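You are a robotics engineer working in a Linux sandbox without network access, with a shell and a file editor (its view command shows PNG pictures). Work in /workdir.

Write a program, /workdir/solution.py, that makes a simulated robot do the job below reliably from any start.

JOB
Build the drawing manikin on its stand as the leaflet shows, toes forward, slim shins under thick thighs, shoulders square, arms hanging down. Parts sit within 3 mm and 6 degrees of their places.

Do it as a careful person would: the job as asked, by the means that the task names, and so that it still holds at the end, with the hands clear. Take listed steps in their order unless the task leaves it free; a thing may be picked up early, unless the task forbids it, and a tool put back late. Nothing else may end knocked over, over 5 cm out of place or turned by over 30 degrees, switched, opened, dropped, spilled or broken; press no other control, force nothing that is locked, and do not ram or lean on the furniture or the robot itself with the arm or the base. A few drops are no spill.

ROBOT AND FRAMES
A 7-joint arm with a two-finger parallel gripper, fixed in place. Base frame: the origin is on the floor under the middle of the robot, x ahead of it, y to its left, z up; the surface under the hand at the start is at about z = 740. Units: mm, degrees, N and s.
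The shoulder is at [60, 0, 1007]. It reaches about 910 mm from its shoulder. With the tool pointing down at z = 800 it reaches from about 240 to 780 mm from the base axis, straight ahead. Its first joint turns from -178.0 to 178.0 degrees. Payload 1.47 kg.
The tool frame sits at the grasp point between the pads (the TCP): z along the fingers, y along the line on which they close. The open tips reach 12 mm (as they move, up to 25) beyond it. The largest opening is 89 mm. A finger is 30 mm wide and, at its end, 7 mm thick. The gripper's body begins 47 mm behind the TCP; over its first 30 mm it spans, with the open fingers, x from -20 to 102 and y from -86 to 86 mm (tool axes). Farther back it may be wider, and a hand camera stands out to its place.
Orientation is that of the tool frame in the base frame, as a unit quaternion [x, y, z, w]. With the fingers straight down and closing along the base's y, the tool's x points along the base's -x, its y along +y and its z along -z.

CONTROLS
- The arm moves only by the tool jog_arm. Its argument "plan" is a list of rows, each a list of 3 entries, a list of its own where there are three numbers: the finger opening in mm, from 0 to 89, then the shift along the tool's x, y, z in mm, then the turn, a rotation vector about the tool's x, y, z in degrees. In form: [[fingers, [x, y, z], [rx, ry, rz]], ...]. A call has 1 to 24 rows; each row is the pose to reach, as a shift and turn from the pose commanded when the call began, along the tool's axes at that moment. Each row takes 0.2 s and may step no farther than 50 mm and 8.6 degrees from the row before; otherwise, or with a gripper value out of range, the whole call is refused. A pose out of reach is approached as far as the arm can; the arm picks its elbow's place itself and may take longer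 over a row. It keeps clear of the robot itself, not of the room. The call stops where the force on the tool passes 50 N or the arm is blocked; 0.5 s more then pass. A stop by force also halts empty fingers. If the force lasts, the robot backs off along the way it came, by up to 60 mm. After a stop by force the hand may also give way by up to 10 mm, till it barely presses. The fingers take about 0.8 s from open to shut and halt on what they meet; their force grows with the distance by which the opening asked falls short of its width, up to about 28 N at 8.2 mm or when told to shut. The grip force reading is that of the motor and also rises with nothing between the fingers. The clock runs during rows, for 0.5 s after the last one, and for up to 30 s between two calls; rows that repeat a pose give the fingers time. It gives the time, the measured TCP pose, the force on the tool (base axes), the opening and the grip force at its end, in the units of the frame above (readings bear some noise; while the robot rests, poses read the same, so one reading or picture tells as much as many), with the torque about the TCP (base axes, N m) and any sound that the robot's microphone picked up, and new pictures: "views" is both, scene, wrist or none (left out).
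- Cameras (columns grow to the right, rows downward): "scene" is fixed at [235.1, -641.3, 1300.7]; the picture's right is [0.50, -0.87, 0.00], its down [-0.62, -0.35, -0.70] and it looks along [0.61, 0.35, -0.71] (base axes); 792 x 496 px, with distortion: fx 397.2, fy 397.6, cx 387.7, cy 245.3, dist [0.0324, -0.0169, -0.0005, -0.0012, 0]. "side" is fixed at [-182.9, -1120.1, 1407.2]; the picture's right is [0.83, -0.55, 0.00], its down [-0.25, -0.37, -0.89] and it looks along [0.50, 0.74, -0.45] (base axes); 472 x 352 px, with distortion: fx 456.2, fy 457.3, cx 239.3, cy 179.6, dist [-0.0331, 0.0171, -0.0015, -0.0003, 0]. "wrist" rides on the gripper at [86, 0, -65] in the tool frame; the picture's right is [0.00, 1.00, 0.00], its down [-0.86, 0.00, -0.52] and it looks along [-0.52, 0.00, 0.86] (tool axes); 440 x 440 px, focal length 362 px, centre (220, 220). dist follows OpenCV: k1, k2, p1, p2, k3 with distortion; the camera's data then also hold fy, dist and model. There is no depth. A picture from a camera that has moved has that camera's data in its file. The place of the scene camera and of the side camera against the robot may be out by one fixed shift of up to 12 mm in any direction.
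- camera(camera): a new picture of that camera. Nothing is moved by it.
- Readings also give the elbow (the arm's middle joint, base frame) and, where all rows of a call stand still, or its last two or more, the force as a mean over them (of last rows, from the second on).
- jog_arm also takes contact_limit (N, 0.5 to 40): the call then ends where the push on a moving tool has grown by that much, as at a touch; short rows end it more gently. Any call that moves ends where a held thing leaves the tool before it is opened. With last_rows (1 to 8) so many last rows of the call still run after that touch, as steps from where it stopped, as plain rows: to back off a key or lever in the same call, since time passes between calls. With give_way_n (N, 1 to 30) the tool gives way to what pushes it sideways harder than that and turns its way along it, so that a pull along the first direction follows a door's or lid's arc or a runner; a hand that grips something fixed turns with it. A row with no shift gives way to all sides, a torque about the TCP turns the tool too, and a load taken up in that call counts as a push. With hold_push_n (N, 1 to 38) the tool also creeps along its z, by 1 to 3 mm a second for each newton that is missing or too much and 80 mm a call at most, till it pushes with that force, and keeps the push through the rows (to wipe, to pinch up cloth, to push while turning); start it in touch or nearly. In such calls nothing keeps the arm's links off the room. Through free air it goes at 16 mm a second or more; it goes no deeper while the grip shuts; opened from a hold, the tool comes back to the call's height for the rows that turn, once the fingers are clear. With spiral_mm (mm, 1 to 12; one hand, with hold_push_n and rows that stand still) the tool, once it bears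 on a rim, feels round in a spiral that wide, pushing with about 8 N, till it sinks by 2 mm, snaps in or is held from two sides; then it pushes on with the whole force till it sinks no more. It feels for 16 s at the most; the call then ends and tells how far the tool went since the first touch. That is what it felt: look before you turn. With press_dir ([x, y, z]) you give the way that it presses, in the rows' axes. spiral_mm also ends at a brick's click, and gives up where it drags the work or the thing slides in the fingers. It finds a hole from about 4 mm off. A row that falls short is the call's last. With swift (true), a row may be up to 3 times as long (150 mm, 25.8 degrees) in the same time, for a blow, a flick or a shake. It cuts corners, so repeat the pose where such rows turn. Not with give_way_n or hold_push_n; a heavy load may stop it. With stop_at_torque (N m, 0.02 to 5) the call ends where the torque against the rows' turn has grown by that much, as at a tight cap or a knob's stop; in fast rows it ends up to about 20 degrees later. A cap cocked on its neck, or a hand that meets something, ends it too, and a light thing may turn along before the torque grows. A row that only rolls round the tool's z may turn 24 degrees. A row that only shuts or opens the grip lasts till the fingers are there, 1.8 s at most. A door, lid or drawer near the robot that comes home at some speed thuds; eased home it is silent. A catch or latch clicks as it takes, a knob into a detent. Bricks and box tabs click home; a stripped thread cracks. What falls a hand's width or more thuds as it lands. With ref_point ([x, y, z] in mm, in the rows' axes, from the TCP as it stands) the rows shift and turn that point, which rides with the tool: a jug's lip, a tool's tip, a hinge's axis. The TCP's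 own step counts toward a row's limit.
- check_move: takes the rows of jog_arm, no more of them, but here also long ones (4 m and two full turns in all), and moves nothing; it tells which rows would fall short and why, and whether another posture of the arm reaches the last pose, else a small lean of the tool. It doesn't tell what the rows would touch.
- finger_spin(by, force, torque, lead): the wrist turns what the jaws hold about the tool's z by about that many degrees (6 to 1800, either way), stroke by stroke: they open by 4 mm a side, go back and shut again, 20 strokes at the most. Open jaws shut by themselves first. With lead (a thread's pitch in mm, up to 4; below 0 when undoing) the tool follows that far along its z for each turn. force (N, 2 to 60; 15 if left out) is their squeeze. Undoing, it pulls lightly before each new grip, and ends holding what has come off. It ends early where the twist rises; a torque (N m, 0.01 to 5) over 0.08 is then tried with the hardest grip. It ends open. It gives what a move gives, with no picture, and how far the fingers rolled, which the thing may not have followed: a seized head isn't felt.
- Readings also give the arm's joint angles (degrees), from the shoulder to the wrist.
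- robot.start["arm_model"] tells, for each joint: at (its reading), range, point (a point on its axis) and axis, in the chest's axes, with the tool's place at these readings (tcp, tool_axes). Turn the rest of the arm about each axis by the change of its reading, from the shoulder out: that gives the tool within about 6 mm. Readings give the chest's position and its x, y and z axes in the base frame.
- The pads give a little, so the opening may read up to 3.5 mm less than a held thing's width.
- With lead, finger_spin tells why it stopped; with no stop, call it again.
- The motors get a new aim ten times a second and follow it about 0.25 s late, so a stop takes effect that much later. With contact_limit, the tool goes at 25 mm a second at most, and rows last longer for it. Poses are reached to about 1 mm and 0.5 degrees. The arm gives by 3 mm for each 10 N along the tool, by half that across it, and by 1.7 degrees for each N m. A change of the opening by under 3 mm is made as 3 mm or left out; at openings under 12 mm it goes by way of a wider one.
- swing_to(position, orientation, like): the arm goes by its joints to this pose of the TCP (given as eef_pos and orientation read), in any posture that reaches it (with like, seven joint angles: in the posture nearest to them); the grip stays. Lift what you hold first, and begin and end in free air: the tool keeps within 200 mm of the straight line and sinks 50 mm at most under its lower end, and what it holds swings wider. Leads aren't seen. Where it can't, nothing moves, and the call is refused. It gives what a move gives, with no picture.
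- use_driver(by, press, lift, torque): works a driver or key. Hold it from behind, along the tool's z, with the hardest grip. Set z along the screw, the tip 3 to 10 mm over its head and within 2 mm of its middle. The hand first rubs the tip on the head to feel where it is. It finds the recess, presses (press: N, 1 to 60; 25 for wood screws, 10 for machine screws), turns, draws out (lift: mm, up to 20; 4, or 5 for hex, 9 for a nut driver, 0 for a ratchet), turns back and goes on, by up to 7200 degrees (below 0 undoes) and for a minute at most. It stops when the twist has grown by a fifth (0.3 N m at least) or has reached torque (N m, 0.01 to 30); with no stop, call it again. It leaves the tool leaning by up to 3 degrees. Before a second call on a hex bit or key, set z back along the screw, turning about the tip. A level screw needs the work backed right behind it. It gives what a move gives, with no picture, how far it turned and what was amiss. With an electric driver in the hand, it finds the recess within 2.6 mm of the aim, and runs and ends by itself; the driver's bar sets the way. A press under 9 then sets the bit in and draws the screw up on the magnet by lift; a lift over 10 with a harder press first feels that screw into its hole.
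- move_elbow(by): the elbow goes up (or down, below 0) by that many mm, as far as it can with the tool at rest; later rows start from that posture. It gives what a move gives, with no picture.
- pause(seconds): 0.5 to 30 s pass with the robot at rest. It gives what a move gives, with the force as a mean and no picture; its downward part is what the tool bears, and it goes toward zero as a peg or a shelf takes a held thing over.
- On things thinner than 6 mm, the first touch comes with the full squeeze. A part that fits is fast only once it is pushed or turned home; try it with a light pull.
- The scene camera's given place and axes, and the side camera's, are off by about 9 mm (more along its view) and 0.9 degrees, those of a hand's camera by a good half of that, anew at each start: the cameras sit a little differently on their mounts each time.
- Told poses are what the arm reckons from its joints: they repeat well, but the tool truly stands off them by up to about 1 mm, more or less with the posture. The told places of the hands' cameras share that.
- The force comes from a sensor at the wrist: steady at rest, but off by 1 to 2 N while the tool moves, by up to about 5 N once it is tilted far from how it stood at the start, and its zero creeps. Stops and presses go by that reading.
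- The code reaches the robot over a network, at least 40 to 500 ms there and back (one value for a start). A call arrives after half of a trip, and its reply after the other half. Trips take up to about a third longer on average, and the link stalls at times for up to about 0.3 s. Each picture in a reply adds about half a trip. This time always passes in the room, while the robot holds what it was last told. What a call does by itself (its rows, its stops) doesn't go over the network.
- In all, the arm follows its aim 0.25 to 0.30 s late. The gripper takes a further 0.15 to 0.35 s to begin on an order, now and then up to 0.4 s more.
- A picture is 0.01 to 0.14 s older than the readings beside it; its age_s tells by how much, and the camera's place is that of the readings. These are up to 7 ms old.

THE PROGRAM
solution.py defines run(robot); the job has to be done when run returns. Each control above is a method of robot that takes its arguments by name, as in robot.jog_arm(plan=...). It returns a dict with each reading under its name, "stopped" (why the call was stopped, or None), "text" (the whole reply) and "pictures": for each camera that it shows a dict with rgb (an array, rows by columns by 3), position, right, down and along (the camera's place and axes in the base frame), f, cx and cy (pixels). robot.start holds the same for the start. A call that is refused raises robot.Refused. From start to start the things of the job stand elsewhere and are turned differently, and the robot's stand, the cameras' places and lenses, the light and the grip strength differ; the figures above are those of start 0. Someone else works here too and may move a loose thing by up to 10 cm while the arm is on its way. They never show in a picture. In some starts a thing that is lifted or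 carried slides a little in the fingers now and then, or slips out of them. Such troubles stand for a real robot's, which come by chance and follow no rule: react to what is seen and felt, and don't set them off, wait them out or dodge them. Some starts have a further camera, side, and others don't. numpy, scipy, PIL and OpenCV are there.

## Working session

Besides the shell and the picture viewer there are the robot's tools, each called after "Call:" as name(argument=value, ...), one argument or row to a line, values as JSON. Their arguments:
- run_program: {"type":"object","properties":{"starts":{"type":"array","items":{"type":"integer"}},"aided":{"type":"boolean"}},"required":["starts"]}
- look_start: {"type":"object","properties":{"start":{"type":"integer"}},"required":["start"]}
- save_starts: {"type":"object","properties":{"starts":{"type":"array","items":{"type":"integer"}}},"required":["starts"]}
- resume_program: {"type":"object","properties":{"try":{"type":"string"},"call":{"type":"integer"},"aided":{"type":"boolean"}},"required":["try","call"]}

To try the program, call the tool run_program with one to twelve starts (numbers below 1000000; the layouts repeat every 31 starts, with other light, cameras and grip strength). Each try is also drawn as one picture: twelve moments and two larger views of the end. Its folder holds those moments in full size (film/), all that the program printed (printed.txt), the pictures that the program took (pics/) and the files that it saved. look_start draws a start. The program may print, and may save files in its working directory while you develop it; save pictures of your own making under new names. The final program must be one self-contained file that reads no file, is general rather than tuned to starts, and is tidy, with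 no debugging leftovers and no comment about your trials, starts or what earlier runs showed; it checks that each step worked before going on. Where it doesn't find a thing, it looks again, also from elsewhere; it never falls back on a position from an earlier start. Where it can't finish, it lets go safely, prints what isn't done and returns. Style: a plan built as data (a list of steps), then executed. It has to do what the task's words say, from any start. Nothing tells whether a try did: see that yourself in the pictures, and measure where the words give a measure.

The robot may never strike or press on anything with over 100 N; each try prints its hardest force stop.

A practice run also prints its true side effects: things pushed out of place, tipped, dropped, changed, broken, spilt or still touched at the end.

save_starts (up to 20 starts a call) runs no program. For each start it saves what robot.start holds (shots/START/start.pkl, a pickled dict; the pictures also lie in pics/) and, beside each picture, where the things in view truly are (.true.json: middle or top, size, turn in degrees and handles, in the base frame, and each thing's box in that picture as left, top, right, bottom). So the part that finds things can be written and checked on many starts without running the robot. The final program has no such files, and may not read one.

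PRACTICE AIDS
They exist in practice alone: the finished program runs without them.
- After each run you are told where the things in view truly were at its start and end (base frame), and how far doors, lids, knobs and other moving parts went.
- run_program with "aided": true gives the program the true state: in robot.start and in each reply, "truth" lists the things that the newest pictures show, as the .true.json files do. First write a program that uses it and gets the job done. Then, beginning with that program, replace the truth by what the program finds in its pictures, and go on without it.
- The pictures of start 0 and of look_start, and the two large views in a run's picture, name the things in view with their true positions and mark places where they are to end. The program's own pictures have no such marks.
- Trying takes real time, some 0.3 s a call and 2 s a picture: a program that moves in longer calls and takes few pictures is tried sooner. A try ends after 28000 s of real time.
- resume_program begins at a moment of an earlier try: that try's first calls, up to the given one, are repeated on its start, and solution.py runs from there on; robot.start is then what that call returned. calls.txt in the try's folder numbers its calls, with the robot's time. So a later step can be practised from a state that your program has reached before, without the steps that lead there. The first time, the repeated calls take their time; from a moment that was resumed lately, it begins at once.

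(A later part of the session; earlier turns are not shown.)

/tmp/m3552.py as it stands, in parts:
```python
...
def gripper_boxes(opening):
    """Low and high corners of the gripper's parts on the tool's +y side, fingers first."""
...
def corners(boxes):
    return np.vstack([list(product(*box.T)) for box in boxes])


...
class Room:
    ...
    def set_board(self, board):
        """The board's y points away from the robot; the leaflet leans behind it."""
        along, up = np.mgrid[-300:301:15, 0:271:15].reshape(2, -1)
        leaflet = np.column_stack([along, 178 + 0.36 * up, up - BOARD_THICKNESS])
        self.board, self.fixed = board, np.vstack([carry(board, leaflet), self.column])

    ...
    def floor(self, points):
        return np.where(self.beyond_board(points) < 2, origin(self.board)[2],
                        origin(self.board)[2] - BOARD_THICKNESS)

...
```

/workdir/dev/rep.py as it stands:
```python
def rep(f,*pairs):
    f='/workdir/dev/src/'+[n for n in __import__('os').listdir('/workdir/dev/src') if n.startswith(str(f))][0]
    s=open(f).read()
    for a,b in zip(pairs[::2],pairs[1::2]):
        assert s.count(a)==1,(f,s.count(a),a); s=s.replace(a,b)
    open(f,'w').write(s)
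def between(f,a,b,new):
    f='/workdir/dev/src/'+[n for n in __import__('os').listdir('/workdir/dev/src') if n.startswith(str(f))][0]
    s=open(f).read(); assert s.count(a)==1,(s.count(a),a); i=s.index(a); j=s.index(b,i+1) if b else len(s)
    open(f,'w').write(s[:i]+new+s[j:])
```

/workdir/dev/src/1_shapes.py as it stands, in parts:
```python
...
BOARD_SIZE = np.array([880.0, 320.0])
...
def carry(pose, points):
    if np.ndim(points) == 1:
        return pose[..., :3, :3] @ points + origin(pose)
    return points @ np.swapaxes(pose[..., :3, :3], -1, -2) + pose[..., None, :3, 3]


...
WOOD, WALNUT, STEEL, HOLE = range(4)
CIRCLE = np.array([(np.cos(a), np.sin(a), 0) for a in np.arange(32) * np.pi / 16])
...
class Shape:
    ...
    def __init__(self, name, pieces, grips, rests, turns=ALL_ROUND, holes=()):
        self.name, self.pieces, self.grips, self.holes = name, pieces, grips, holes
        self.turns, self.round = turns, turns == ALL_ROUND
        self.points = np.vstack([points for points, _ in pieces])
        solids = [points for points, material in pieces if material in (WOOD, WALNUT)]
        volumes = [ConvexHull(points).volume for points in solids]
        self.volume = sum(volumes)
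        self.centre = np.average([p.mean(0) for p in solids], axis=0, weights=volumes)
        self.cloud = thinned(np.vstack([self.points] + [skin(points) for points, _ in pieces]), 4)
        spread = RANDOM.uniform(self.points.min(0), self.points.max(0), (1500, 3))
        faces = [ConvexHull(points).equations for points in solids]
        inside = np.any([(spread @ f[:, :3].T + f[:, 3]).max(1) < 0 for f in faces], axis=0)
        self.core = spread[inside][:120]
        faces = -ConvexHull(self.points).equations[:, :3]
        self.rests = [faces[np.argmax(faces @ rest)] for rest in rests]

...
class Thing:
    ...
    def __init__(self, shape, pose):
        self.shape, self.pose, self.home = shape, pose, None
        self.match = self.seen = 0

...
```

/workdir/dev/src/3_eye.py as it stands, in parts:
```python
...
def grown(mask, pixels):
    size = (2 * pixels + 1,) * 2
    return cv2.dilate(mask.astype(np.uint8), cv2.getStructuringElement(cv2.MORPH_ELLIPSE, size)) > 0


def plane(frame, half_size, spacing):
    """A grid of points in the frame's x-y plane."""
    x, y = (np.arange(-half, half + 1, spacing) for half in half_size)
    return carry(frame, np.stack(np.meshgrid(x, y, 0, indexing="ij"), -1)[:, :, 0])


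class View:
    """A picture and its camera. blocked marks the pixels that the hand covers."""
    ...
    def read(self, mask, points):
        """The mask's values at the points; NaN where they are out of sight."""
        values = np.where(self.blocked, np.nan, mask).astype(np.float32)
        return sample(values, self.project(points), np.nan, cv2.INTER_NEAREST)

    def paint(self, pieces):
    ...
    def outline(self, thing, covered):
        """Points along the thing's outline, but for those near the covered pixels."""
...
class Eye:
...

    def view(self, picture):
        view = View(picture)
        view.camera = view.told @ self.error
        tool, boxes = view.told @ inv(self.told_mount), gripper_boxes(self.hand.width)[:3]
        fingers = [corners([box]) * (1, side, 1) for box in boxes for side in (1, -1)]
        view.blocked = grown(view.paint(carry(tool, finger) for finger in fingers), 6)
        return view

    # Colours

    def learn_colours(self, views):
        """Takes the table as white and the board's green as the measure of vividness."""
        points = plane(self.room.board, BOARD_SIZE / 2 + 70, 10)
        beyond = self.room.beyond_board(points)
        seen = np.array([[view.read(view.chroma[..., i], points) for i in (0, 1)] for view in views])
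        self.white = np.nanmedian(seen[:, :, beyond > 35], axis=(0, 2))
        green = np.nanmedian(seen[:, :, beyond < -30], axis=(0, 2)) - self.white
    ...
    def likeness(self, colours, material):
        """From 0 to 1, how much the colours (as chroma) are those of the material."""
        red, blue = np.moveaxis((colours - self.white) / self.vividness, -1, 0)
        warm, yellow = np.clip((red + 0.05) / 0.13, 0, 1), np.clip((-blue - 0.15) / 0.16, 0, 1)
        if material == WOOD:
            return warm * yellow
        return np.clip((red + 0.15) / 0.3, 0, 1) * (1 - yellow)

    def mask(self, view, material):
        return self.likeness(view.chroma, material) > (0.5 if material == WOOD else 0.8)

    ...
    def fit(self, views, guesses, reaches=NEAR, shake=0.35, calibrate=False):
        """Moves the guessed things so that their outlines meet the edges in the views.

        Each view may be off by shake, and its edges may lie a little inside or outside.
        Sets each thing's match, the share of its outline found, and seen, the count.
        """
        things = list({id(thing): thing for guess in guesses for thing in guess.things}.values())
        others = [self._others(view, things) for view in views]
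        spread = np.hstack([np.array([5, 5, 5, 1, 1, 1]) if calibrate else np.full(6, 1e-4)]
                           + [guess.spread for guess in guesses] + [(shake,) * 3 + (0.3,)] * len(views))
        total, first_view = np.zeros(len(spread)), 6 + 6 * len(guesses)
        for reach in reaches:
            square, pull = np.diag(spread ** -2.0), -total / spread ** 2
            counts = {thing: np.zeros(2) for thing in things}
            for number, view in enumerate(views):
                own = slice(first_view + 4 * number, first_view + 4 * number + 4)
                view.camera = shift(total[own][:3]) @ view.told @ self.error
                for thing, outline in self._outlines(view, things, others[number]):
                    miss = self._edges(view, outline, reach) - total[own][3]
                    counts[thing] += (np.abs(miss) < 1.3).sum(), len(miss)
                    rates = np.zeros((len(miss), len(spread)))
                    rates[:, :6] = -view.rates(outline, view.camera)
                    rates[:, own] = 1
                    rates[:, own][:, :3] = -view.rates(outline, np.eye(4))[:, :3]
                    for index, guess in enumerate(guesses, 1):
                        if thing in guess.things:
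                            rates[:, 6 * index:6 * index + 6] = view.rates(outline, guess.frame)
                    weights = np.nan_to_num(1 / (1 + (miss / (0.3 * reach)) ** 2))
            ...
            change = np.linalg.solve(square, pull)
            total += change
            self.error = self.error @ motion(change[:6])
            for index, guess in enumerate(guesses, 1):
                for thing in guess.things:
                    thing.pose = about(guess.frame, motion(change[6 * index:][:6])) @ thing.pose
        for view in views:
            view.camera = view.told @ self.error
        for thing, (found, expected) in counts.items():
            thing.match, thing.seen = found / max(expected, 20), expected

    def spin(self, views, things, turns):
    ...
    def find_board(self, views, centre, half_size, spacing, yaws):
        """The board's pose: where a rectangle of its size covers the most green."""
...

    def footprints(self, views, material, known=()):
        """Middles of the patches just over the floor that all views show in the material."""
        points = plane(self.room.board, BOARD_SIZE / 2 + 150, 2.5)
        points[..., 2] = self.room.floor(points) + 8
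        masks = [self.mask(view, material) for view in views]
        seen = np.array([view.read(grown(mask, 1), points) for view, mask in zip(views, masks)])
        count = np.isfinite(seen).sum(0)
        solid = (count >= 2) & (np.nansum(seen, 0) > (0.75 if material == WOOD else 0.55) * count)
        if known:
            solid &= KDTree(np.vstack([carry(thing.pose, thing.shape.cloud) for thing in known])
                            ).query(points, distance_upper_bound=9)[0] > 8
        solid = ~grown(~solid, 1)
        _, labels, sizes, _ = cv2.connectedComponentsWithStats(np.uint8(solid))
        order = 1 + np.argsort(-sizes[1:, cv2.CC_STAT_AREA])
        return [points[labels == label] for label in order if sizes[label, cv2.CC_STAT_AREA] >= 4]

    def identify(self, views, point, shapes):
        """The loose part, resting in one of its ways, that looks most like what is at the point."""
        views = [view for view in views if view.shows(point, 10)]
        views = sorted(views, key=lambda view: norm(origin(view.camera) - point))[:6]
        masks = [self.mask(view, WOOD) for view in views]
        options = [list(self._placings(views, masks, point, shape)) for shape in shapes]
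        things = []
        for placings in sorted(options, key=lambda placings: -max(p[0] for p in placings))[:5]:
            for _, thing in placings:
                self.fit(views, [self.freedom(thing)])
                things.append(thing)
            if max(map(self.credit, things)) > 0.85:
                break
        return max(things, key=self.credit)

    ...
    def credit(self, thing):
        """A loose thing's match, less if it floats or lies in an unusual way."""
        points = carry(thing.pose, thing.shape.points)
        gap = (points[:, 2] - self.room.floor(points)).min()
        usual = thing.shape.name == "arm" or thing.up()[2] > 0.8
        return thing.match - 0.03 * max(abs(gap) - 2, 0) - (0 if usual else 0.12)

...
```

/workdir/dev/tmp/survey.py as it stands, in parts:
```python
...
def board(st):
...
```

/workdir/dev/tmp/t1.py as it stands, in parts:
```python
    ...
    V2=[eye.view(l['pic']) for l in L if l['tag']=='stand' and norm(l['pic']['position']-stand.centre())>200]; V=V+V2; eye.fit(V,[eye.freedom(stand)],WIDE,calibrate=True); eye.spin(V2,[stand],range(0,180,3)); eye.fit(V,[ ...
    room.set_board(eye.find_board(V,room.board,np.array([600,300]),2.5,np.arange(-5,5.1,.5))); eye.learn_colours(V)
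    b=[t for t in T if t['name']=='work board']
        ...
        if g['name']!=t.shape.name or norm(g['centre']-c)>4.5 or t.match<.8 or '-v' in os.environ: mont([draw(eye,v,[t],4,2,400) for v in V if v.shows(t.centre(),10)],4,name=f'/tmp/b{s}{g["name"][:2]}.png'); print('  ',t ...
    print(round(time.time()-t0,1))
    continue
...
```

View /tmp/a.png

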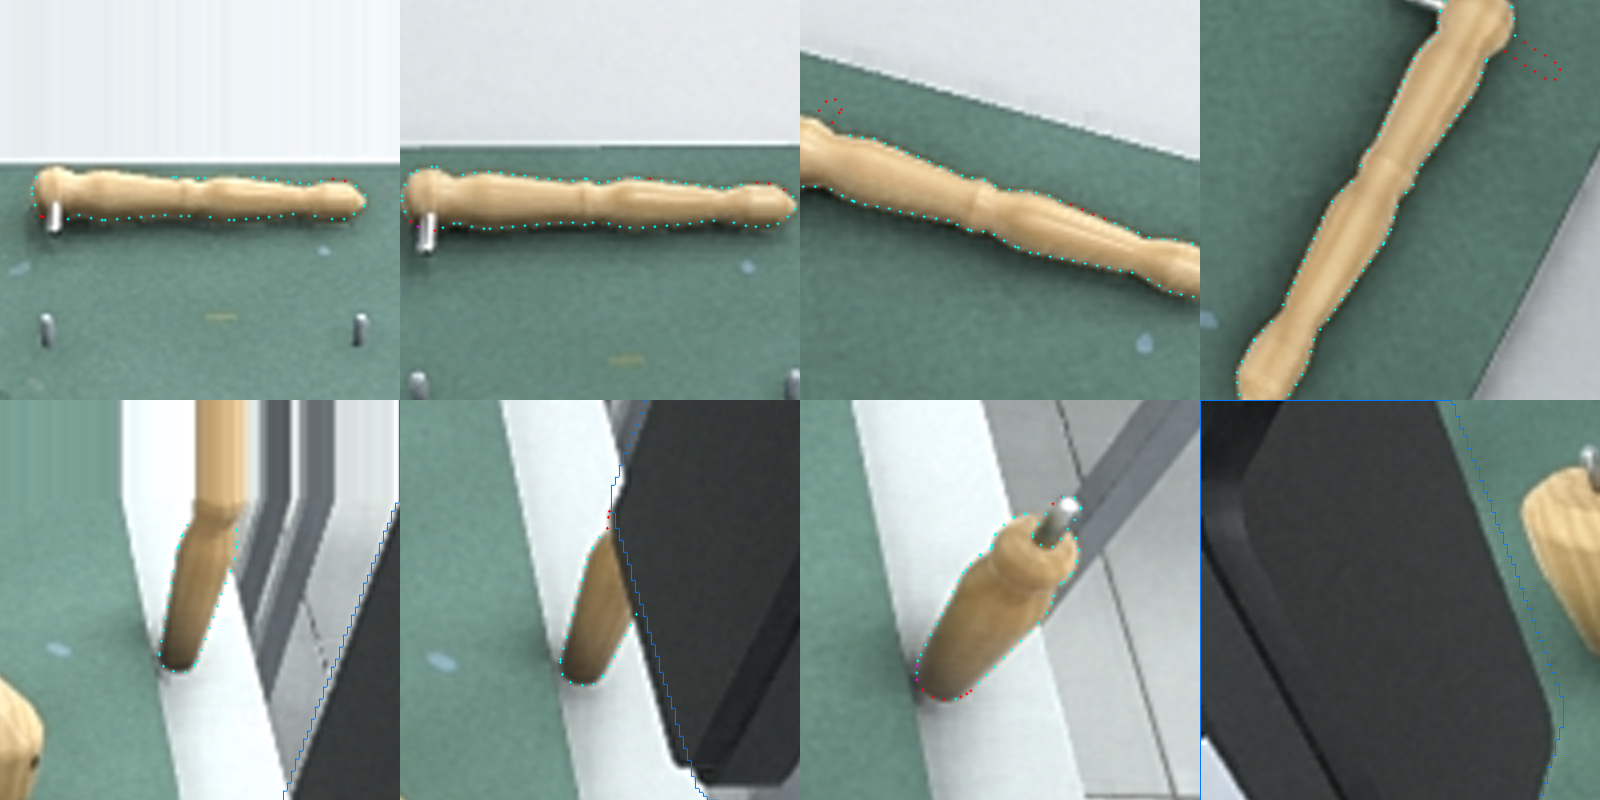

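```bash
cd /workdir; for r in 017 018; do sed -n '/^def run/,$p' runs/${r}_start0/solution.py; cut -c1-130 runs/${r}_start0/printed.txt | tail -22; done
```

```text
def run(robot):
    a,tr,path,go,at=armtest(robot)
    try:
        for df in (-1,0,-2,1,-3,-1):
            go((19,df,4)); print(); tr(f'a{df}')
            path([(d,df,4) for d in np.linspace(18,5,8)]); tr(f'b{df}')
            path([(5,df,z) for z in np.linspace(4,-2,20)],contact_limit=1.5); tr(f'c{df}')
            q=at(); path([(d,q[1],q[2]+.5) for d in np.linspace(6,19,6)])
        for df,dz in [(-1,0),(-1,.7),(0,.5),(-2,.5),(-1,-.7)]:
            go((22,df,dz)); print(); tr(f'a{df},{dz}')
            path([(5,df,dz)]); tr(f's{df},{dz}')
            path([(d,df,dz) for d in np.linspace(6,19,6)])
    finally: a.save()
a-3 [19.19 -2.5   3.74] chest [457.0, -174.0, 1025.0] 94.0 0 depth -5 Fz -0.5 
b-3 [ 5.   -3.09  4.54] chest [456.0, -165.0, 1025.0] 94.0 1 depth -0 Fz -0.7 
c-3 [ 5.22 -3.37 -1.86] chest [455.0, -165.0, 1025.0] 94.0 1 depth -0 Fz -0.6 

a-1 [19.29 -0.99  3.64] chest [457.0, -174.0, 1025.0] 94.0 0 depth -5 Fz -0.6 
b-1 [ 5.04 -0.78  4.54] chest [456.0, -165.0, 1025.0] 94.0 1 depth -0 Fz -0.3 
c-1 [ 5.26 -1.17 -1.26] chest [457.0, -174.0, 1025.0] 94.0 1 depth 9 Fz 0.4 STOP

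a-1,0 [22.29 -0.88 -0.26] chest [457.0, -174.0, 1025.0] 93.0 0 depth -8 Fz -0.8 
s-1,0 [ 4.15 -0.94  0.54] chest [457.0, -173.0, 1025.0] 93.0 2 depth 9 Fz -0.8 

a-1,0.7 [22.19 -0.88  0.74] chest [457.0, -185.0, 1026.0] 94.0 0 depth 3 Fz -1.1 
s-1,0.7 [ 4.54 -0.92  0.34] chest [457.0, -173.0, 1025.0] 94.0 2 depth 8 Fz -0.7 

a0,0.5 [22.04 -0.19  0.84] chest [457.0, -187.0, 1026.0] 94.0 0 depth 5 Fz -1.3 
s0,0.5 [ 5.01 -0.38  0.14] chest [456.0, -173.0, 1025.0] 94.0 1 depth 8 Fz -0.5 

a-2,0.5 [21.9  -2.51  0.04] chest [458.0, -186.0, 1026.0] 95.0 1 depth 4 Fz -1.1 
s-2,0.5 [ 4.48 -1.42  0.74] chest [457.0, -173.0, 1025.0] 95.0 2 depth 8 Fz -0.9 

a-1,-0.7 [22.28 -0.78 -0.56] chest [457.0, -174.0, 1025.0] 95.0 0 depth -8 Fz -0.5 
s-1,-0.7 [ 4.77 -1.2  -0.56] chest [456.0, -166.0, 1025.0] 94.0 1 depth 1 Fz 0.8 
def run(robot):
    a,tr,path,go,at=armtest(robot)
    try:
        df=-1
        go((19,df,4))
        path([(d,df,4) for d in np.linspace(18,5,8)]); tr(f'b{df}')
        path([(5,df,z) for z in np.linspace(4,-2,20)],contact_limit=1.5); tr(f'c{df}')
        for d1 in (0,-3,-6):
            q=at(); path([(d,df,0) for d in np.linspace(q[0],d1,6)]); tr(f'in{d1}'); a.truth('arm','chest','hips')
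            path([(d1,df,z) for z in np.linspace(0,-2,8)],contact_limit=1); tr(f'sw{d1}'); a.truth('arm','chest','hips')
        q=at(); path([(d,df,-.5) for d in np.linspace(q[0],-1,6)]); tr(f'back'); a.truth('arm','chest','hips')
        a.jog([0,0,0],21); a.show('open'); a.snap('open'); a.truth('arm','chest','hips')
        a.move(a.p-a.R[:,2]*12,step=2); a.snap('out'); a.truth('arm','chest','hips')
        a.move(a.p-a.R[:,2]*60,step=20); a.snap('out2'); a.truth('arm','chest','hips')
    finally: a.save()
b-1 [ 5.02 -0.48  3.74] chest [457.0, -165.0, 1025.0] 94.0 3 depth -0 Fz -0.4 
c-1 [ 5.28 -1.37 -1.56] chest [457.0, -175.0, 1025.0] 94.0 0 depth 10 Fz 0.5 STOP
in0 [ 0.7  -0.38  0.54] chest [456.0, -173.0, 1025.0] 93.0 2 depth 12 Fz -0.7 
   truth [('hips', [457.0, -174.0, 967.0], -86.0, 0), ('chest', [456.0, -173.0, 1025.0], 93.0, 2), ('arm', [434.0, 261.0, 755.0], 
sw0 [-0.64 -1.28 -1.26] chest [457.0, -175.0, 1025.0] 93.0 0 depth 16 Fz 0.2 STOP
   truth [('hips', [457.0, -174.0, 967.0], -86.0, 0), ('chest', [457.0, -175.0, 1025.0], 93.0, 0), ('arm', [434.0, 261.0, 755.0], 
in-3 [-3.06 -1.15  0.24] chest [457.0, -172.0, 1025.0] 93.0 2 depth 15 Fz -0.9 
   truth [('hips', [457.0, -174.0, 967.0], -86.0, 0), ('chest', [457.0, -172.0, 1025.0], 93.0, 2), ('arm', [434.0, 261.0, 755.0], 
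sw-3 [-2.84 -1.43 -1.16] chest [457.0, -174.0, 1025.0] 94.0 0 depth 17 Fz -0.2 STOP
   truth [('hips', [457.0, -174.0, 967.0], -86.0, 0), ('chest', [457.0, -174.0, 1025.0], 94.0, 0), ('arm', [434.0, 261.0, 755.0], 
in-6 [-5.89 -0.84 -0.46] chest [456.0, -171.0, 1025.0] 94.0 1 depth 17 Fz -0.8 
   truth [('hips', [457.0, -171.0, 967.0], -86.0, 0), ('chest', [456.0, -171.0, 1025.0], 94.0, 1), ('arm', [434.0, 261.0, 755.0], 
sw-6 [-5.58 -0.92 -1.06] chest [456.0, -171.0, 1025.0] 94.0 0 depth 16 Fz 0.1 STOP
   truth [('hips', [457.0, -171.0, 967.0], -86.0, 0), ('chest', [456.0, -171.0, 1025.0], 94.0, 0), ('arm', [434.0, 261.0, 755.0], 
back [-1.4  -0.53 -0.46] chest [456.0, -175.0, 1025.0] 93.0 0 depth 16 Fz -0.8 
   truth [('hips', [457.0, -175.0, 967.0], -86.0, 0), ('chest', [456.0, -175.0, 1025.0], 93.0, 0), ('arm', [434.0, 261.0, 755.0], 
open t 446.1 F [1.1, -2.2, -0.3] w 21.3  
   truth [('hips', [456.0, -173.0, 967.0], -86.0, 0), ('chest', [455.0, -173.0, 1025.0], 93.0, 0), ('arm', [434.0, 261.0, 755.0], 
   truth [('hips', [457.0, -174.0, 967.0], -86.0, 0), ('chest', [457.0, -174.0, 1025.0], 93.0, 0), ('arm', [434.0, 261.0, 755.0], 
   truth [('hips', [457.0, -174.0, 967.0], -86.0, 0), ('chest', [457.0, -174.0, 1025.0], 93.0, 0), ('arm', [434.0, 261.0, 755.0], 
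```

```bash
cd /workdir/dev; export OMP_NUM_THREADS=1; python - <<'E'
from rep import *
rep(1,"self.match = self.seen = 0","self.match = self.marks = self.seen = 0",
"        faces = -ConvexHull(self.points)","        self.tips = [points[32:].mean(0) for points, material in pieces if material == STEEL][1::2]\n        faces = -ConvexHull(self.points)")
rep(3,"counts = {thing: np.zeros(2) for thing in things}","tally = {thing: np.zeros((2, 2)) for thing in things}",
"counts[thing] += (np.abs(miss) < 1.3).sum(), len(miss)","np.add.at(tally[thing], (1 * (outline.materials > WALNUT), 1 * (np.abs(miss) < 1.3)), 1)",
'''        for thing, (found, expected) in counts.items():
            thing.match, thing.seen = found / max(expected, 20), expected
''','''        for thing, (body, marks) in tally.items():
            thing.match, thing.seen = body[1] / max(body.sum(), 20), body.sum()
            thing.marks = (marks[1] - marks[0]) / (marks.sum() + 10)
''',
"Sets each thing's match, the share of its outline found, and seen, the count.","Sets each thing's match (the share of its outline found), seen (the outline's\n        length in points) and marks (from -1 to 1, how well its pins and holes show).",
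"        return thing.match - 0.03 * max(abs(gap) - 2, 0) - (0 if usual else 0.12)","        return thing.match + 0.1 * thing.marks - 0.03 * max(abs(gap) - 2, 0) - (0 if usual else 0.12)",
"max(map(self.credit, things)) > 0.85","max(map(self.credit, things)) > 0.88")
between(3,"    def view(self, picture):","    # Colours",'''    def view(self, picture):
        view = View(picture)
        view.width = self.hand.width
        self.adjust(view)
        return view

    def adjust(self, view):
        """Puts the view's camera where it truly sits, and masks the fingers."""
        view.camera, tool = view.told @ self.error, view.told @ inv(self.told_mount)
        fingers = [corners([box]) * (1.15, side, 1)
                   for box in gripper_boxes(view.width)[:3] for side in (1, -1)]
        view.blocked = grown(view.paint(carry(tool, finger) for finger in fingers), 5)

''')
between(3,"    def footprints(self","    def identify(self",'''    def _solid(self, views, material, points, share):
        """Which of the points that share of the views show in the material."""
        seen = np.array([view.read(grown(self.mask(view, material), 1), points) for view in views])
        count = np.isfinite(seen).sum(0)
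        return (count >= 2) & (np.nansum(seen, 0) > share * count)

    def _patches(self, points, solid, known, gap, least):
        """The connected patches of solid points away from known things, the largest first."""
        if known:
            clouds = KDTree(np.vstack([carry(thing.pose, thing.shape.cloud) for thing in known]))
            solid[solid] = clouds.query(points[solid])[0] > gap
        _, labels, sizes, _ = cv2.connectedComponentsWithStats(np.uint8(solid))
        sizes = sizes[:, cv2.CC_STAT_AREA]
        return [points[labels == n] for n in 1 + np.argsort(-sizes[1:]) if sizes[n] >= least]

    def footprints(self, views, material, known=()):
        """The patches just over the floor that the views agree to show in the material."""
        points = plane(self.room.board, BOARD_SIZE / 2 + 150, 2.5)
        points[..., 2] = self.room.floor(points) + 10
        share = 0.75 if material == WOOD else 0.55
        solid = np.any([self._solid(views, material, points + up * Z, share) for up in (-3, 4)], 0)
        return self._patches(points, ~grown(~solid, 1), known, 10, 4)

    def find_studs(self, views):
        """The tops of the small steel studs that stand on the board."""
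        points = plane(self.room.board, BOARD_SIZE / 2 - 20, 1.5)
        solid = np.all([self._solid(views, STEEL, points + up * Z, 0.55) for up in (5, 9)], 0)
        patches = self._patches(points, solid, self.room.things, 4, 3)
        tops = [patch.mean(0) + CIRCLE[::4] * 3.5 + 11 * Z for patch in patches if len(patch) < 60]
        return np.reshape(tops, (-1, 3))

''')
rep(3,'''        if material == WOOD:
            return warm * yellow
''','''        if material == WOOD:
            return warm * yellow
        if material == STEEL:
            return np.clip((red + 0.2) / 0.12, 0, 1) * np.clip((0.14 - red) / 0.1, 0, 1)
''',"(0.5 if material == WOOD else 0.8)","(0.8 if material == WALNUT else 0.5)")
s=open('tmp/t1.py').read()
s=s.replace("    room.set_board(eye.find_board(V,","    [eye.adjust(v) for v in V]\n    room.set_board(eye.find_board(V,")
s=s.replace("    print(round(time.time()-t0,1))","    room.things=[t for t in room.things if t.match>.6 or t is stand]; S=eye.find_studs(V).reshape(-1,8,3).mean(1); print(round(time.time()-t0,1),'studs',sorted(np.int32(carry(inv(room.board),S)[:,:2].round()).tolist()))")
open('tmp/t1.py','w').write(s)
E
(python tmp/t1.py 30 8 9 3 > /tmp/o1 &  python tmp/t1.py 21 13 1 4 > /tmp/o2; wait); cat /tmp/o1 /tmp/o2 | grep -v "^stand"
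```

```text
30 [1482, 103, 11, 5, 4]
[340, 318, 280, 268, 136, 128, 106, 102, 70, 63, 52, 29, 19]
   foot thigh [ 92.59 112.29 -47.  ] [0. 0. 1.] 0 0.0 4.0 27
30.5 studs [[-394, -64], [-384, 23], [-382, -10], [-372, 111], [-355, 132], [-353, 98], [-342, 98], [-340, 120], [-327, 126], [-230, 134], [-210, 132], [-208, -58], [-208, 62], [-207, 12], [-204, -19], [-204, 138], [-132, 3], [-102, 74], [-95, -35], [-88, 79], [-76, -39], [-67, 80], [-58, 78], [-57, -36], [-47, 73], [-45, -31], [-40, -111], [-23, -6], [-23, 50], [-19, 2], [-19, 38], [-17, 6], [28, -83], [42, -85], [48, -102], [81, 86], [88, 71], [119, 68], [140, -3], [170, 72], [192, 73], [198, -20], [209, 75], [210, -59], [211, 61], [311, -59], [312, 60], [387, -33], [400, -61], [408, -23], [409, 4], [409, 18], [412, 32], [413, 57]]
8 [1514, 84]
[317, 276, 252, 247, 123, 109, 104, 77, 76, 49, 45, 39, 13]
   arm foot [ 24.05 149.8  -10.39] [ 0.29 -0.96  0.  ] 0 0.28 72.0 95
   shin shin [ 2.31  0.43 -0.74] [ 0.   -0.01  1.  ] 0 0.78 193.0 144
34.6 studs [[-409, 55], [-406, 38], [-405, 0], [-405, 12], [-405, 29], [-405, 54], [-404, -36], [-400, -64], [-395, 70], [-389, -65], [-381, 58], [-376, 59], [-345, -19], [-341, 13], [-325, -17], [-323, -124], [-323, 10], [-306, -118], [-284, -76], [-275, -86], [-209, 61], [-208, -58], [-111, -24], [-66, -27], [41, -92], [49, -45], [62, -44], [79, 81], [93, 104], [104, 82], [133, -32], [154, -35], [210, 61], [211, -58], [310, -59], [310, 61], [351, 98], [373, 107], [375, 126], [387, -26], [391, 70], [405, 3]]
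9 [1445, 21, 5]
[380, 296, 284, 235, 124, 119, 97, 75, 73, 67, 64, 49, 44, 13, 5]
   waist ball leaflet [ -53.6  -112.76 -123.11] [ 0. -0.  1.] 0 0.3 98.0 80
   thigh leaflet [-69.47  35.09 -86.94] [-0.  0.  1.] 0 0.25 57.0 88
   head stand [161.81 -33.16  -7.38] [0. 0. 1.] 0 0.15 39.0 22
39.2 studs [[-405, 32], [-403, -44], [-402, -61], [-391, 70], [-388, -65], [-386, 2], [-386, 12], [-384, -6], [-384, 29], [-384, 50], [-382, 43], [-382, 57], [-374, 57], [-353, 101], [-349, 120], [-342, 120], [-335, 99], [-329, 110], [-300, 20], [-295, 7], [-274, 69], [-270, -102], [-266, 7], [-256, -123], [-247, 66], [-244, -100], [-210, 61], [-209, -58], [-135, -19], [-64, -40], [-53, -63], [-51, -38], [-47, -62], [-43, -42], [164, 102], [184, 95], [195, -18], [208, 63], [209, -56], [271, 133], [303, 129], [308, 63], [309, -56], [315, -5], [316, -20], [332, -23], [368, -28], [382, 53], [383, 30], [392, 73], [405, 24], [406, 38], [406, 58], [419, 95]]
3 [1624, 80]
[362, 310, 254, 216, 116, 112, 103, 80, 74, 66, 51, 30]
25.6 studs [[-411, 67], [-406, -25], [-405, -59], [-405, -34], [-405, 1], [-404, -45], [-399, -66], [-391, -66], [-389, 66], [-385, -106], [-362, -101], [-298, 74], [-292, -106], [-281, -128], [-281, 73], [-281, 102], [-279, -103], [-269, -107], [-210, 61], [-209, -58], [-173, 51], [-165, -50], [-142, 28], [-118, 24], [-97, 139], [-64, 61], [12, 10], [20, -75], [29, 10], [42, 33], [44, -75], [48, -118], [58, -117], [98, 27], [116, 50], [123, 27], [130, -130], [137, 26], [140, -129], [186, 21], [188, 7], [193, 32], [199, 28], [203, 6], [208, -57], [209, 63], [212, 2], [308, -56], [308, 63], [355, 111], [373, 122], [383, 104], [390, -62], [392, 73], [403, -30], [404, -54], [404, 8], [404, 20], [406, -6]]
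21 [1542, 72, 8]
[347, 290, 281, 271, 139, 114, 112, 69, 63, 48, 43, 30, 27]
   head stand [155.3   50.62  -7.64] [ 0. -0.  1.] 0 0.41 54.0 78
27.7 studs [[-315, -67], [-309, -65], [-278, 55], [-209, -60], [-154, 124], [-140, 139], [-82, 73], [-78, 94], [-74, 38], [-58, 118], [-57, 23], [-44, 125], [-29, 130], [-24, 11], [-17, 130], [-4, 127], [1, 16], [3, 124], [11, -140], [14, 24], [24, 32], [28, -87], [30, 42], [34, 85], [35, 56], [37, -106], [37, 65], [38, 74], [46, -89], [106, 34], [124, 34], [202, -22], [211, -60], [212, 60], [237, 14], [238, 118], [241, 33], [246, -109], [247, -93], [251, 13], [270, -93], [311, 60], [312, -60], [322, 130], [328, 139], [329, 109], [348, 97], [371, 100], [385, -10], [386, 13], [387, -26], [396, -64]]
13 [1464, 97, 40, 36, 4, 4]
[335, 241, 230, 201, 104, 102, 89, 68, 51, 45, 32, 25]
27.7 studs [[-392, -66], [-279, -14], [-268, -98], [-267, 10], [-254, -11], [-233, -127], [-232, -89], [-222, -112], [-210, -60], [-210, 60], [-159, -140], [-134, 4], [-59, 55], [-35, -1], [-23, -88], [-17, -85], [-16, 104], [-6, -88], [-5, 105], [6, 106], [10, 134], [19, 103], [28, 99], [60, 52], [75, -43], [82, -40], [98, 84], [115, 123], [128, 79], [155, -38], [196, -139], [202, -22], [210, 62], [212, -59], [311, -59], [311, 61], [385, -7], [386, -28], [396, -64], [406, -53]]
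1 [1534, 105, 16, 12]
[338, 273, 272, 212, 125, 112, 101, 69, 64, 49, 48, 26]
26.5 studs [[-405, 89], [-387, -63], [-385, 10], [-383, -20], [-372, 135], [-313, 136], [-312, -121], [-300, -116], [-297, 132], [-290, -120], [-286, -128], [-209, 58], [-208, -137], [-208, -62], [-193, -126], [-68, -52], [-61, -63], [-51, -65], [-43, -38], [4, -103], [23, 88], [28, 101], [29, 39], [33, 109], [37, -55], [40, 116], [46, -115], [47, 22], [49, -132], [50, 124], [52, -138], [53, -111], [53, -57], [63, 129], [64, -115], [74, 132], [78, 12], [88, 131], [95, 15], [105, 18], [115, 24], [123, 30], [128, 36], [211, 60], [213, -59], [218, -123], [220, -96], [252, -95], [310, 61], [311, -59], [386, -2], [387, -44], [387, -17], [387, 19], [397, -62], [405, -30], [406, 3], [406, 58], [412, -2], [413, 7]]
4 [1454]
[368, 294, 257, 235, 144, 111, 83, 80, 69, 49, 36, 33]
29.0 studs [[-406, -29], [-404, -47], [-399, -65], [-390, -66], [-386, -57], [-384, -12], [-380, 42], [-310, -25], [-305, -55], [-289, -40], [-275, -104], [-209, -59], [-209, 61], [-123, 81], [-67, -25], [-30, 31], [36, -78], [48, -96], [52, -139], [59, -79], [62, -130], [80, 59], [86, -77], [92, -64], [95, 81], [99, -86], [106, 58], [114, -64], [128, -70], [139, 9], [139, 30], [153, 36], [165, 36], [172, -3], [174, 109], [194, -20], [196, 111], [210, -59], [210, 61], [238, -101], [252, -124], [252, -96], [263, -102], [309, -59], [309, 61], [382, 57], [390, -65], [393, 70], [407, 26]]
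```

```bash
cd /workdir/dev; wc -l src/*; cat src/1_shapes.py
```

```text
  264 src/1_shapes.py
  276 src/2_motion.py
  378 src/3_eye.py
  918 total
"""Builds the drawing manikin on its stand.

Every part is found by fitting its outline to pictures of the wrist camera, on the
board and again in the fingers. PLAN lists the leaflet's steps; run() executes them.
Units are mm, degrees and N; a pose is a 4 x 4 matrix.
"""
from collections import namedtuple
from itertools import product

import cv2
import numpy as np
from numpy.linalg import inv, norm
from scipy.ndimage import gaussian_filter1d
from scipy.sparse.csgraph import dijkstra
from scipy.spatial import ConvexHull, KDTree
from scipy.spatial.transform import Rotation

# ------------------------------------------------------------------------------- plan

# Places are given in the figure's frame: x along the stand's pins, toes towards -y,
# z up from the board. "on" names what carries the part, "depth" is the pin's length.
Step = namedtuple("Step", "name action part place on depth", defaults=(None, None, (), 0))

PLAN = [
    Step("overview", "take_stock"),
    Step("stand", "set_stand"),
    Step("left foot", "stack", "foot", (20, 0, 20), ("stand",), 30),
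    Step("right foot", "stack", "foot", (-20, 0, 20), ("stand",), 30),
    Step("left shin", "stack", "shin", (20, 0, 36), ("stand",), 14),
    Step("right shin", "stack", "shin", (-20, 0, 36), ("stand",), 14),
    Step("left thigh", "stack", "thigh", (20, 0, 106), ("left shin",), 14),
    Step("right thigh", "stack", "thigh", (-20, 0, 106), ("right shin",), 14),
    Step("hips", "stack", "hips", (0, 0, 184), ("left thigh", "right thigh"), 14),
    Step("waist ball", "stack", "waist ball", (0, 0, 218), ("hips",), 34),
    Step("chest", "stack", "chest", (0, 0, 238), ("hips",), 14),
    Step("head", "stack", "head", (0, 0, 300), ("chest",), 14),
    Step("first arm", "hang", "arm", (40.7, 0, 158.3), ("chest",), 17),
    Step("second arm", "hang", "arm", (40.7, 0, 158.3), ("chest",), 17),
    Step("last look", "inspect"),
]
TRIES = 6

TABLE_Z = 740.0
BOARD_SIZE = np.array([880.0, 320.0])
BOARD_THICKNESS = 9.0


class Trouble(Exception):
    """A step did not work out; it may be tried again."""


# --------------------------------------------------------------------------- geometry

X, Y, Z = np.eye(3)
RANDOM = np.random.default_rng(0)


def unit(v):
    return v / norm(v, axis=-1, keepdims=True)


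def shift(*offset):
    offset = np.asarray(offset[0] if len(offset) == 1 else offset, float)
    pose = np.tile(np.eye(4), offset.shape[:-1] + (1, 1))
    pose[..., :3, 3] = offset
    return pose


def turn(vector):
    vector = np.asarray(vector, float)
    pose = np.tile(np.eye(4), vector.shape[:-1] + (1, 1))
    pose[..., :3, :3] = Rotation.from_rotvec(vector, degrees=True).as_matrix()
    return pose


def motion(change):
    return shift(change[:3]) @ turn(change[3:])


def turn_vector(pose):
    return Rotation.from_matrix(pose[..., :3, :3]).as_rotvec(degrees=True)


def turn_between(a, b):
    """The shortest turn that takes direction a to direction b."""
    axis = np.cross(a, b)
    if norm(axis) < 1e-9:
        return turn(X * (0 if a @ b > 0 else 180))
    return turn(unit(axis) * np.degrees(np.arctan2(norm(axis), a @ b)))


def angle(a, b):
    return np.degrees(np.arccos(np.clip((unit(a) * unit(b)).sum(-1), -1, 1)))


def heading(v):
    return np.degrees(np.arctan2(v[..., 1], v[..., 0]))


def wrap(degrees, period=360):
    return (degrees + period / 2) % period - period / 2


def origin(pose):
    return pose[..., :3, 3]


def axis(pose, index):
    return pose[..., :3, index]


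def carry(pose, points):
    if np.ndim(points) == 1:
        return pose[..., :3, :3] @ points + origin(pose)
    return points @ np.swapaxes(pose[..., :3, :3], -1, -2) + pose[..., None, :3, 3]


def about(frame, change):
    """A change given in the axes of a frame, as a change in the base frame."""
    return frame @ change @ inv(frame)


def level(pose):
    """The pose turned upright about its origin."""
    return about(shift(origin(pose)), turn_between(axis(pose, 2), Z)) @ pose


def thinned(points, spacing):
    return points[np.unique(np.round(points / spacing), axis=0, return_index=True)[1]]


# ------------------------------------------------------------------------------ parts

WOOD, WALNUT, STEEL, HOLE = range(4)
CIRCLE = np.array([(np.cos(a), np.sin(a), 0) for a in np.arange(32) * np.pi / 16])

# A grip: the point to hold, the closing directions (degrees from the part's x), the
# width there, how far the finger tips should pass the point, and a cost.
Grip = namedtuple("Grip", "point directions width bite cost aside", defaults=(0, 0))
ALL_ROUND = tuple(range(0, 360, 15))


def lathe(profile, depth=1.0, material=WOOD, place=np.eye(4)):
    """Convex slices of a turned body; the profile lists heights and radii."""
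    rings = [carry(place, CIRCLE * (r, r * depth, 0) + z * Z) for z, r in profile]
    return [(np.vstack(pair), material) for pair in zip(rings, rings[1:])]


def pin(root, tip, radius=2.95, place=np.eye(4)):
    return lathe([(root, radius), (tip - 1.8, radius), (tip, radius - 1.1)], 1, STEEL, place)


def skin(points):
    """Points spread over the surface of a convex piece."""
    triangles = points[ConvexHull(points).simplices]
    areas = norm(np.cross(*(triangles[:, 1:] - triangles[:, :1]).transpose(1, 0, 2)), axis=1)
    chosen = RANDOM.choice(triangles, int(areas.sum() / 12), p=areas / areas.sum())
    return (chosen * RANDOM.dirichlet((1, 1, 1), len(chosen))[..., None]).sum(1)


def hole(centre, outward):
    return [(carry(shift(centre) @ turn_between(Z, outward), CIRCLE * 3.05), outward)]


class Shape:
    """A part as convex pieces in its own frame, z up from its foot.

    rests: roughly the directions that can point up while it lies or stands on a flat top.
    turns: the turns about its z that leave it the same.
    """

    def __init__(self, name, pieces, grips, rests, turns=ALL_ROUND, holes=()):
        self.name, self.pieces, self.grips, self.holes = name, pieces, grips, holes
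        self.turns, self.round = turns, turns == ALL_ROUND
        self.points = np.vstack([points for points, _ in pieces])
        solids = [points for points, material in pieces if material in (WOOD, WALNUT)]
        volumes = [ConvexHull(points).volume for points in solids]
        self.volume = sum(volumes)
        self.centre = np.average([p.mean(0) for p in solids], axis=0, weights=volumes)
        self.cloud = thinned(np.vstack([self.points] + [skin(points) for points, _ in pieces]), 4)
        spread = RANDOM.uniform(self.points.min(0), self.points.max(0), (1500, 3))
        faces = [ConvexHull(points).equations for points in solids]
        inside = np.any([(spread @ f[:, :3].T + f[:, 3]).max(1) < 0 for f in faces], axis=0)
        self.core = spread[inside][:120]
        self.tips = [points[32:].mean(0) for points, material in pieces if material == STEEL][1::2]
        faces = -ConvexHull(self.points).equations[:, :3]
        self.rests = [faces[np.argmax(faces @ rest)] for rest in rests]

    def resting(self, up, yaw, x, y, floor):
        """The pose in which the part rests with its centre over x, y."""
        pose = turn(Z * yaw) @ turn_between(up, Z)
        centre = pose[:3, :3] @ self.centre
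        return shift(x - centre[0], y - centre[1], floor - (self.points @ up).min()) @ pose


FOOT = np.array([(6.5, 11.4, 0), (9.3, 4.7, 0), (10.1, -23.5, 0), (5.4, -35.2, 0),
                 (6.6, 11.9, 11.6), (9.1, 7.2, 13.8), (9.4, -10.2, 12.6), (10.5, -23.7, 8.3),
                 (4.9, -35, 4.2), (6.3, 8.1, 16), (6.8, 5.8, 16), (7.7, -7.5, 16)])
SHOULDER = np.array([31.4, 0, 47.0])    # the hole in the chest
ARM_PIN = np.array([-27.0, 0, 127.0])   # the tip of an arm's pin
ELBOW = np.array([0, 0, 73.0])          # where the fingers fit between arm and waist

SHAPES = {shape.name: shape for shape in [
    Shape("stand",
          lathe([(0, 52.6), (3.4, 57.7), (12.2, 58.1), (20, 52.2)], material=WALNUT)
          + pin(20, 50, place=shift(20, 0, 0)) + pin(20, 50, place=shift(-20, 0, 0)),
          [Grip((0, 0, 38), (0, 180), 46, 13)], [Z], turns=(0, 180)),
    Shape("foot", [(np.vstack([FOOT, FOOT * (-1, 1, 1)]), WOOD)],
          [Grip((0, 0, 6), (0, 180), 20, 3, aside=10),
           Grip((0, -10, 7), (0, 180), 21, 4, cost=25),
           Grip((0, -11.5, 3), (90, 270), 47, 4, cost=60)],
          [Z, X, -X, -Z], turns=(0,), holes=hole((0, 0, 16), Z) + hole((0, 0, 0), -Z)),
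    Shape("shin",
          lathe([(0, 6.85), (3.4, 7.95), (44.6, 10.95), (49.3, 10.45), (57.3, 7.85), (62.8, 9.7),
                 (66.9, 9.1), (70, 6.9)]) + pin(70, 84),
          [Grip((0, 0, 46), ALL_ROUND, 22, 10)], [Z, (1, 0, 0.07)]),
    Shape("thigh",
          lathe([(0, 8.85), (3.55, 10), (49.9, 14.2), (54.1, 13.65), (61.9, 10.1), (68.7, 12.4),
                 (74.2, 11.6), (78, 8.9)]) + pin(78, 92),
          [Grip((0, 0, 51), ALL_ROUND, 28.5, 10)], [Z, (1, 0, 0.09)]),
    Shape("hips",
          lathe([(0, 30.6), (2.3, 33.8), (4, 35.1), (19.4, 32.7), (34, 23.4)], 0.586) + pin(34, 68),
          [Grip((0, 0, 9), (90, 270), 40, 6), Grip((0, 0, 8), (0, 180), 69, 5, cost=40)],
          [Z, (0, 1, -0.1)], turns=(0, 180)),
    Shape("waist ball", lathe([(0, 10.7), (4.9, 15.35), (14.6, 15.5), (20, 11.2)]),
          [Grip((0, 0, 10), ALL_ROUND, 31, 7)], [Z, X],
          holes=hole((0, 0, 20), Z) + hole((0, 0, 0), -Z)),
    Shape("chest",
          lathe([(0, 19.6), (2.4, 22.5), (10, 25.3), (35.6, 31.6), (40.7, 31.8), (53.7, 31.45),
                 (62, 20.4)], 0.648) + pin(62, 76),
          [Grip((0, 0, 44), (90, 270), 40.5, 16), Grip((0, 0, 44), (0, 180), 63, 12, cost=40)],
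          [Z, (0, 1, 0.16)], turns=(0, 180),
          holes=hole(SHOULDER, X) + hole(SHOULDER * (-1, 1, 1), -X)),
    Shape("head",
          lathe([(0, 8), (9.8, 7.6), (15.9, 11.9), (31.6, 15.85), (36.7, 15.9), (44.9, 13.85),
                 (47.6, 12.1), (53, 5.3)]),
          [Grip((0, 0, 34), ALL_ROUND, 32, 10)], [Z, (1, 0, 0.25)]),
    Shape("arm",
          lathe([(0, 2.2), (6, 6.75), (15.4, 7.25), (24, 5.2), (55.1, 8.35), (59.3, 8.15),
                 (67.8, 6.2), (72.9, 7.5), (78.2, 6.6), (107.5, 9.45), (117.8, 7.65),
                 (125.1, 10.2), (128, 10.2), (132.9, 8.65), (136.5, 3.1)])
          + pin(9.5, -ARM_PIN[0], 2.6, shift(0, 0, ARM_PIN[2]) @ turn(-90 * Y)),
          [Grip(ELBOW, (-15, 15, 165, 195), 16.5, 5)],
          [(0.26, 1, 0.03), (0.26, -1, 0.03)], turns=(0,)),
]}


class Thing:
    """A part and its pose; home is its pose in the figure's frame once it is mounted."""

    def __init__(self, shape, pose):
        self.shape, self.pose, self.home = shape, pose, None
        self.match = self.marks = self.seen = 0

    def point(self, local):
        return carry(self.pose, local)

    def centre(self):
        return self.point(self.shape.centre)

    def up(self):
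        """The direction in the part's own frame that points up."""
        return self.pose[2, :3]
```

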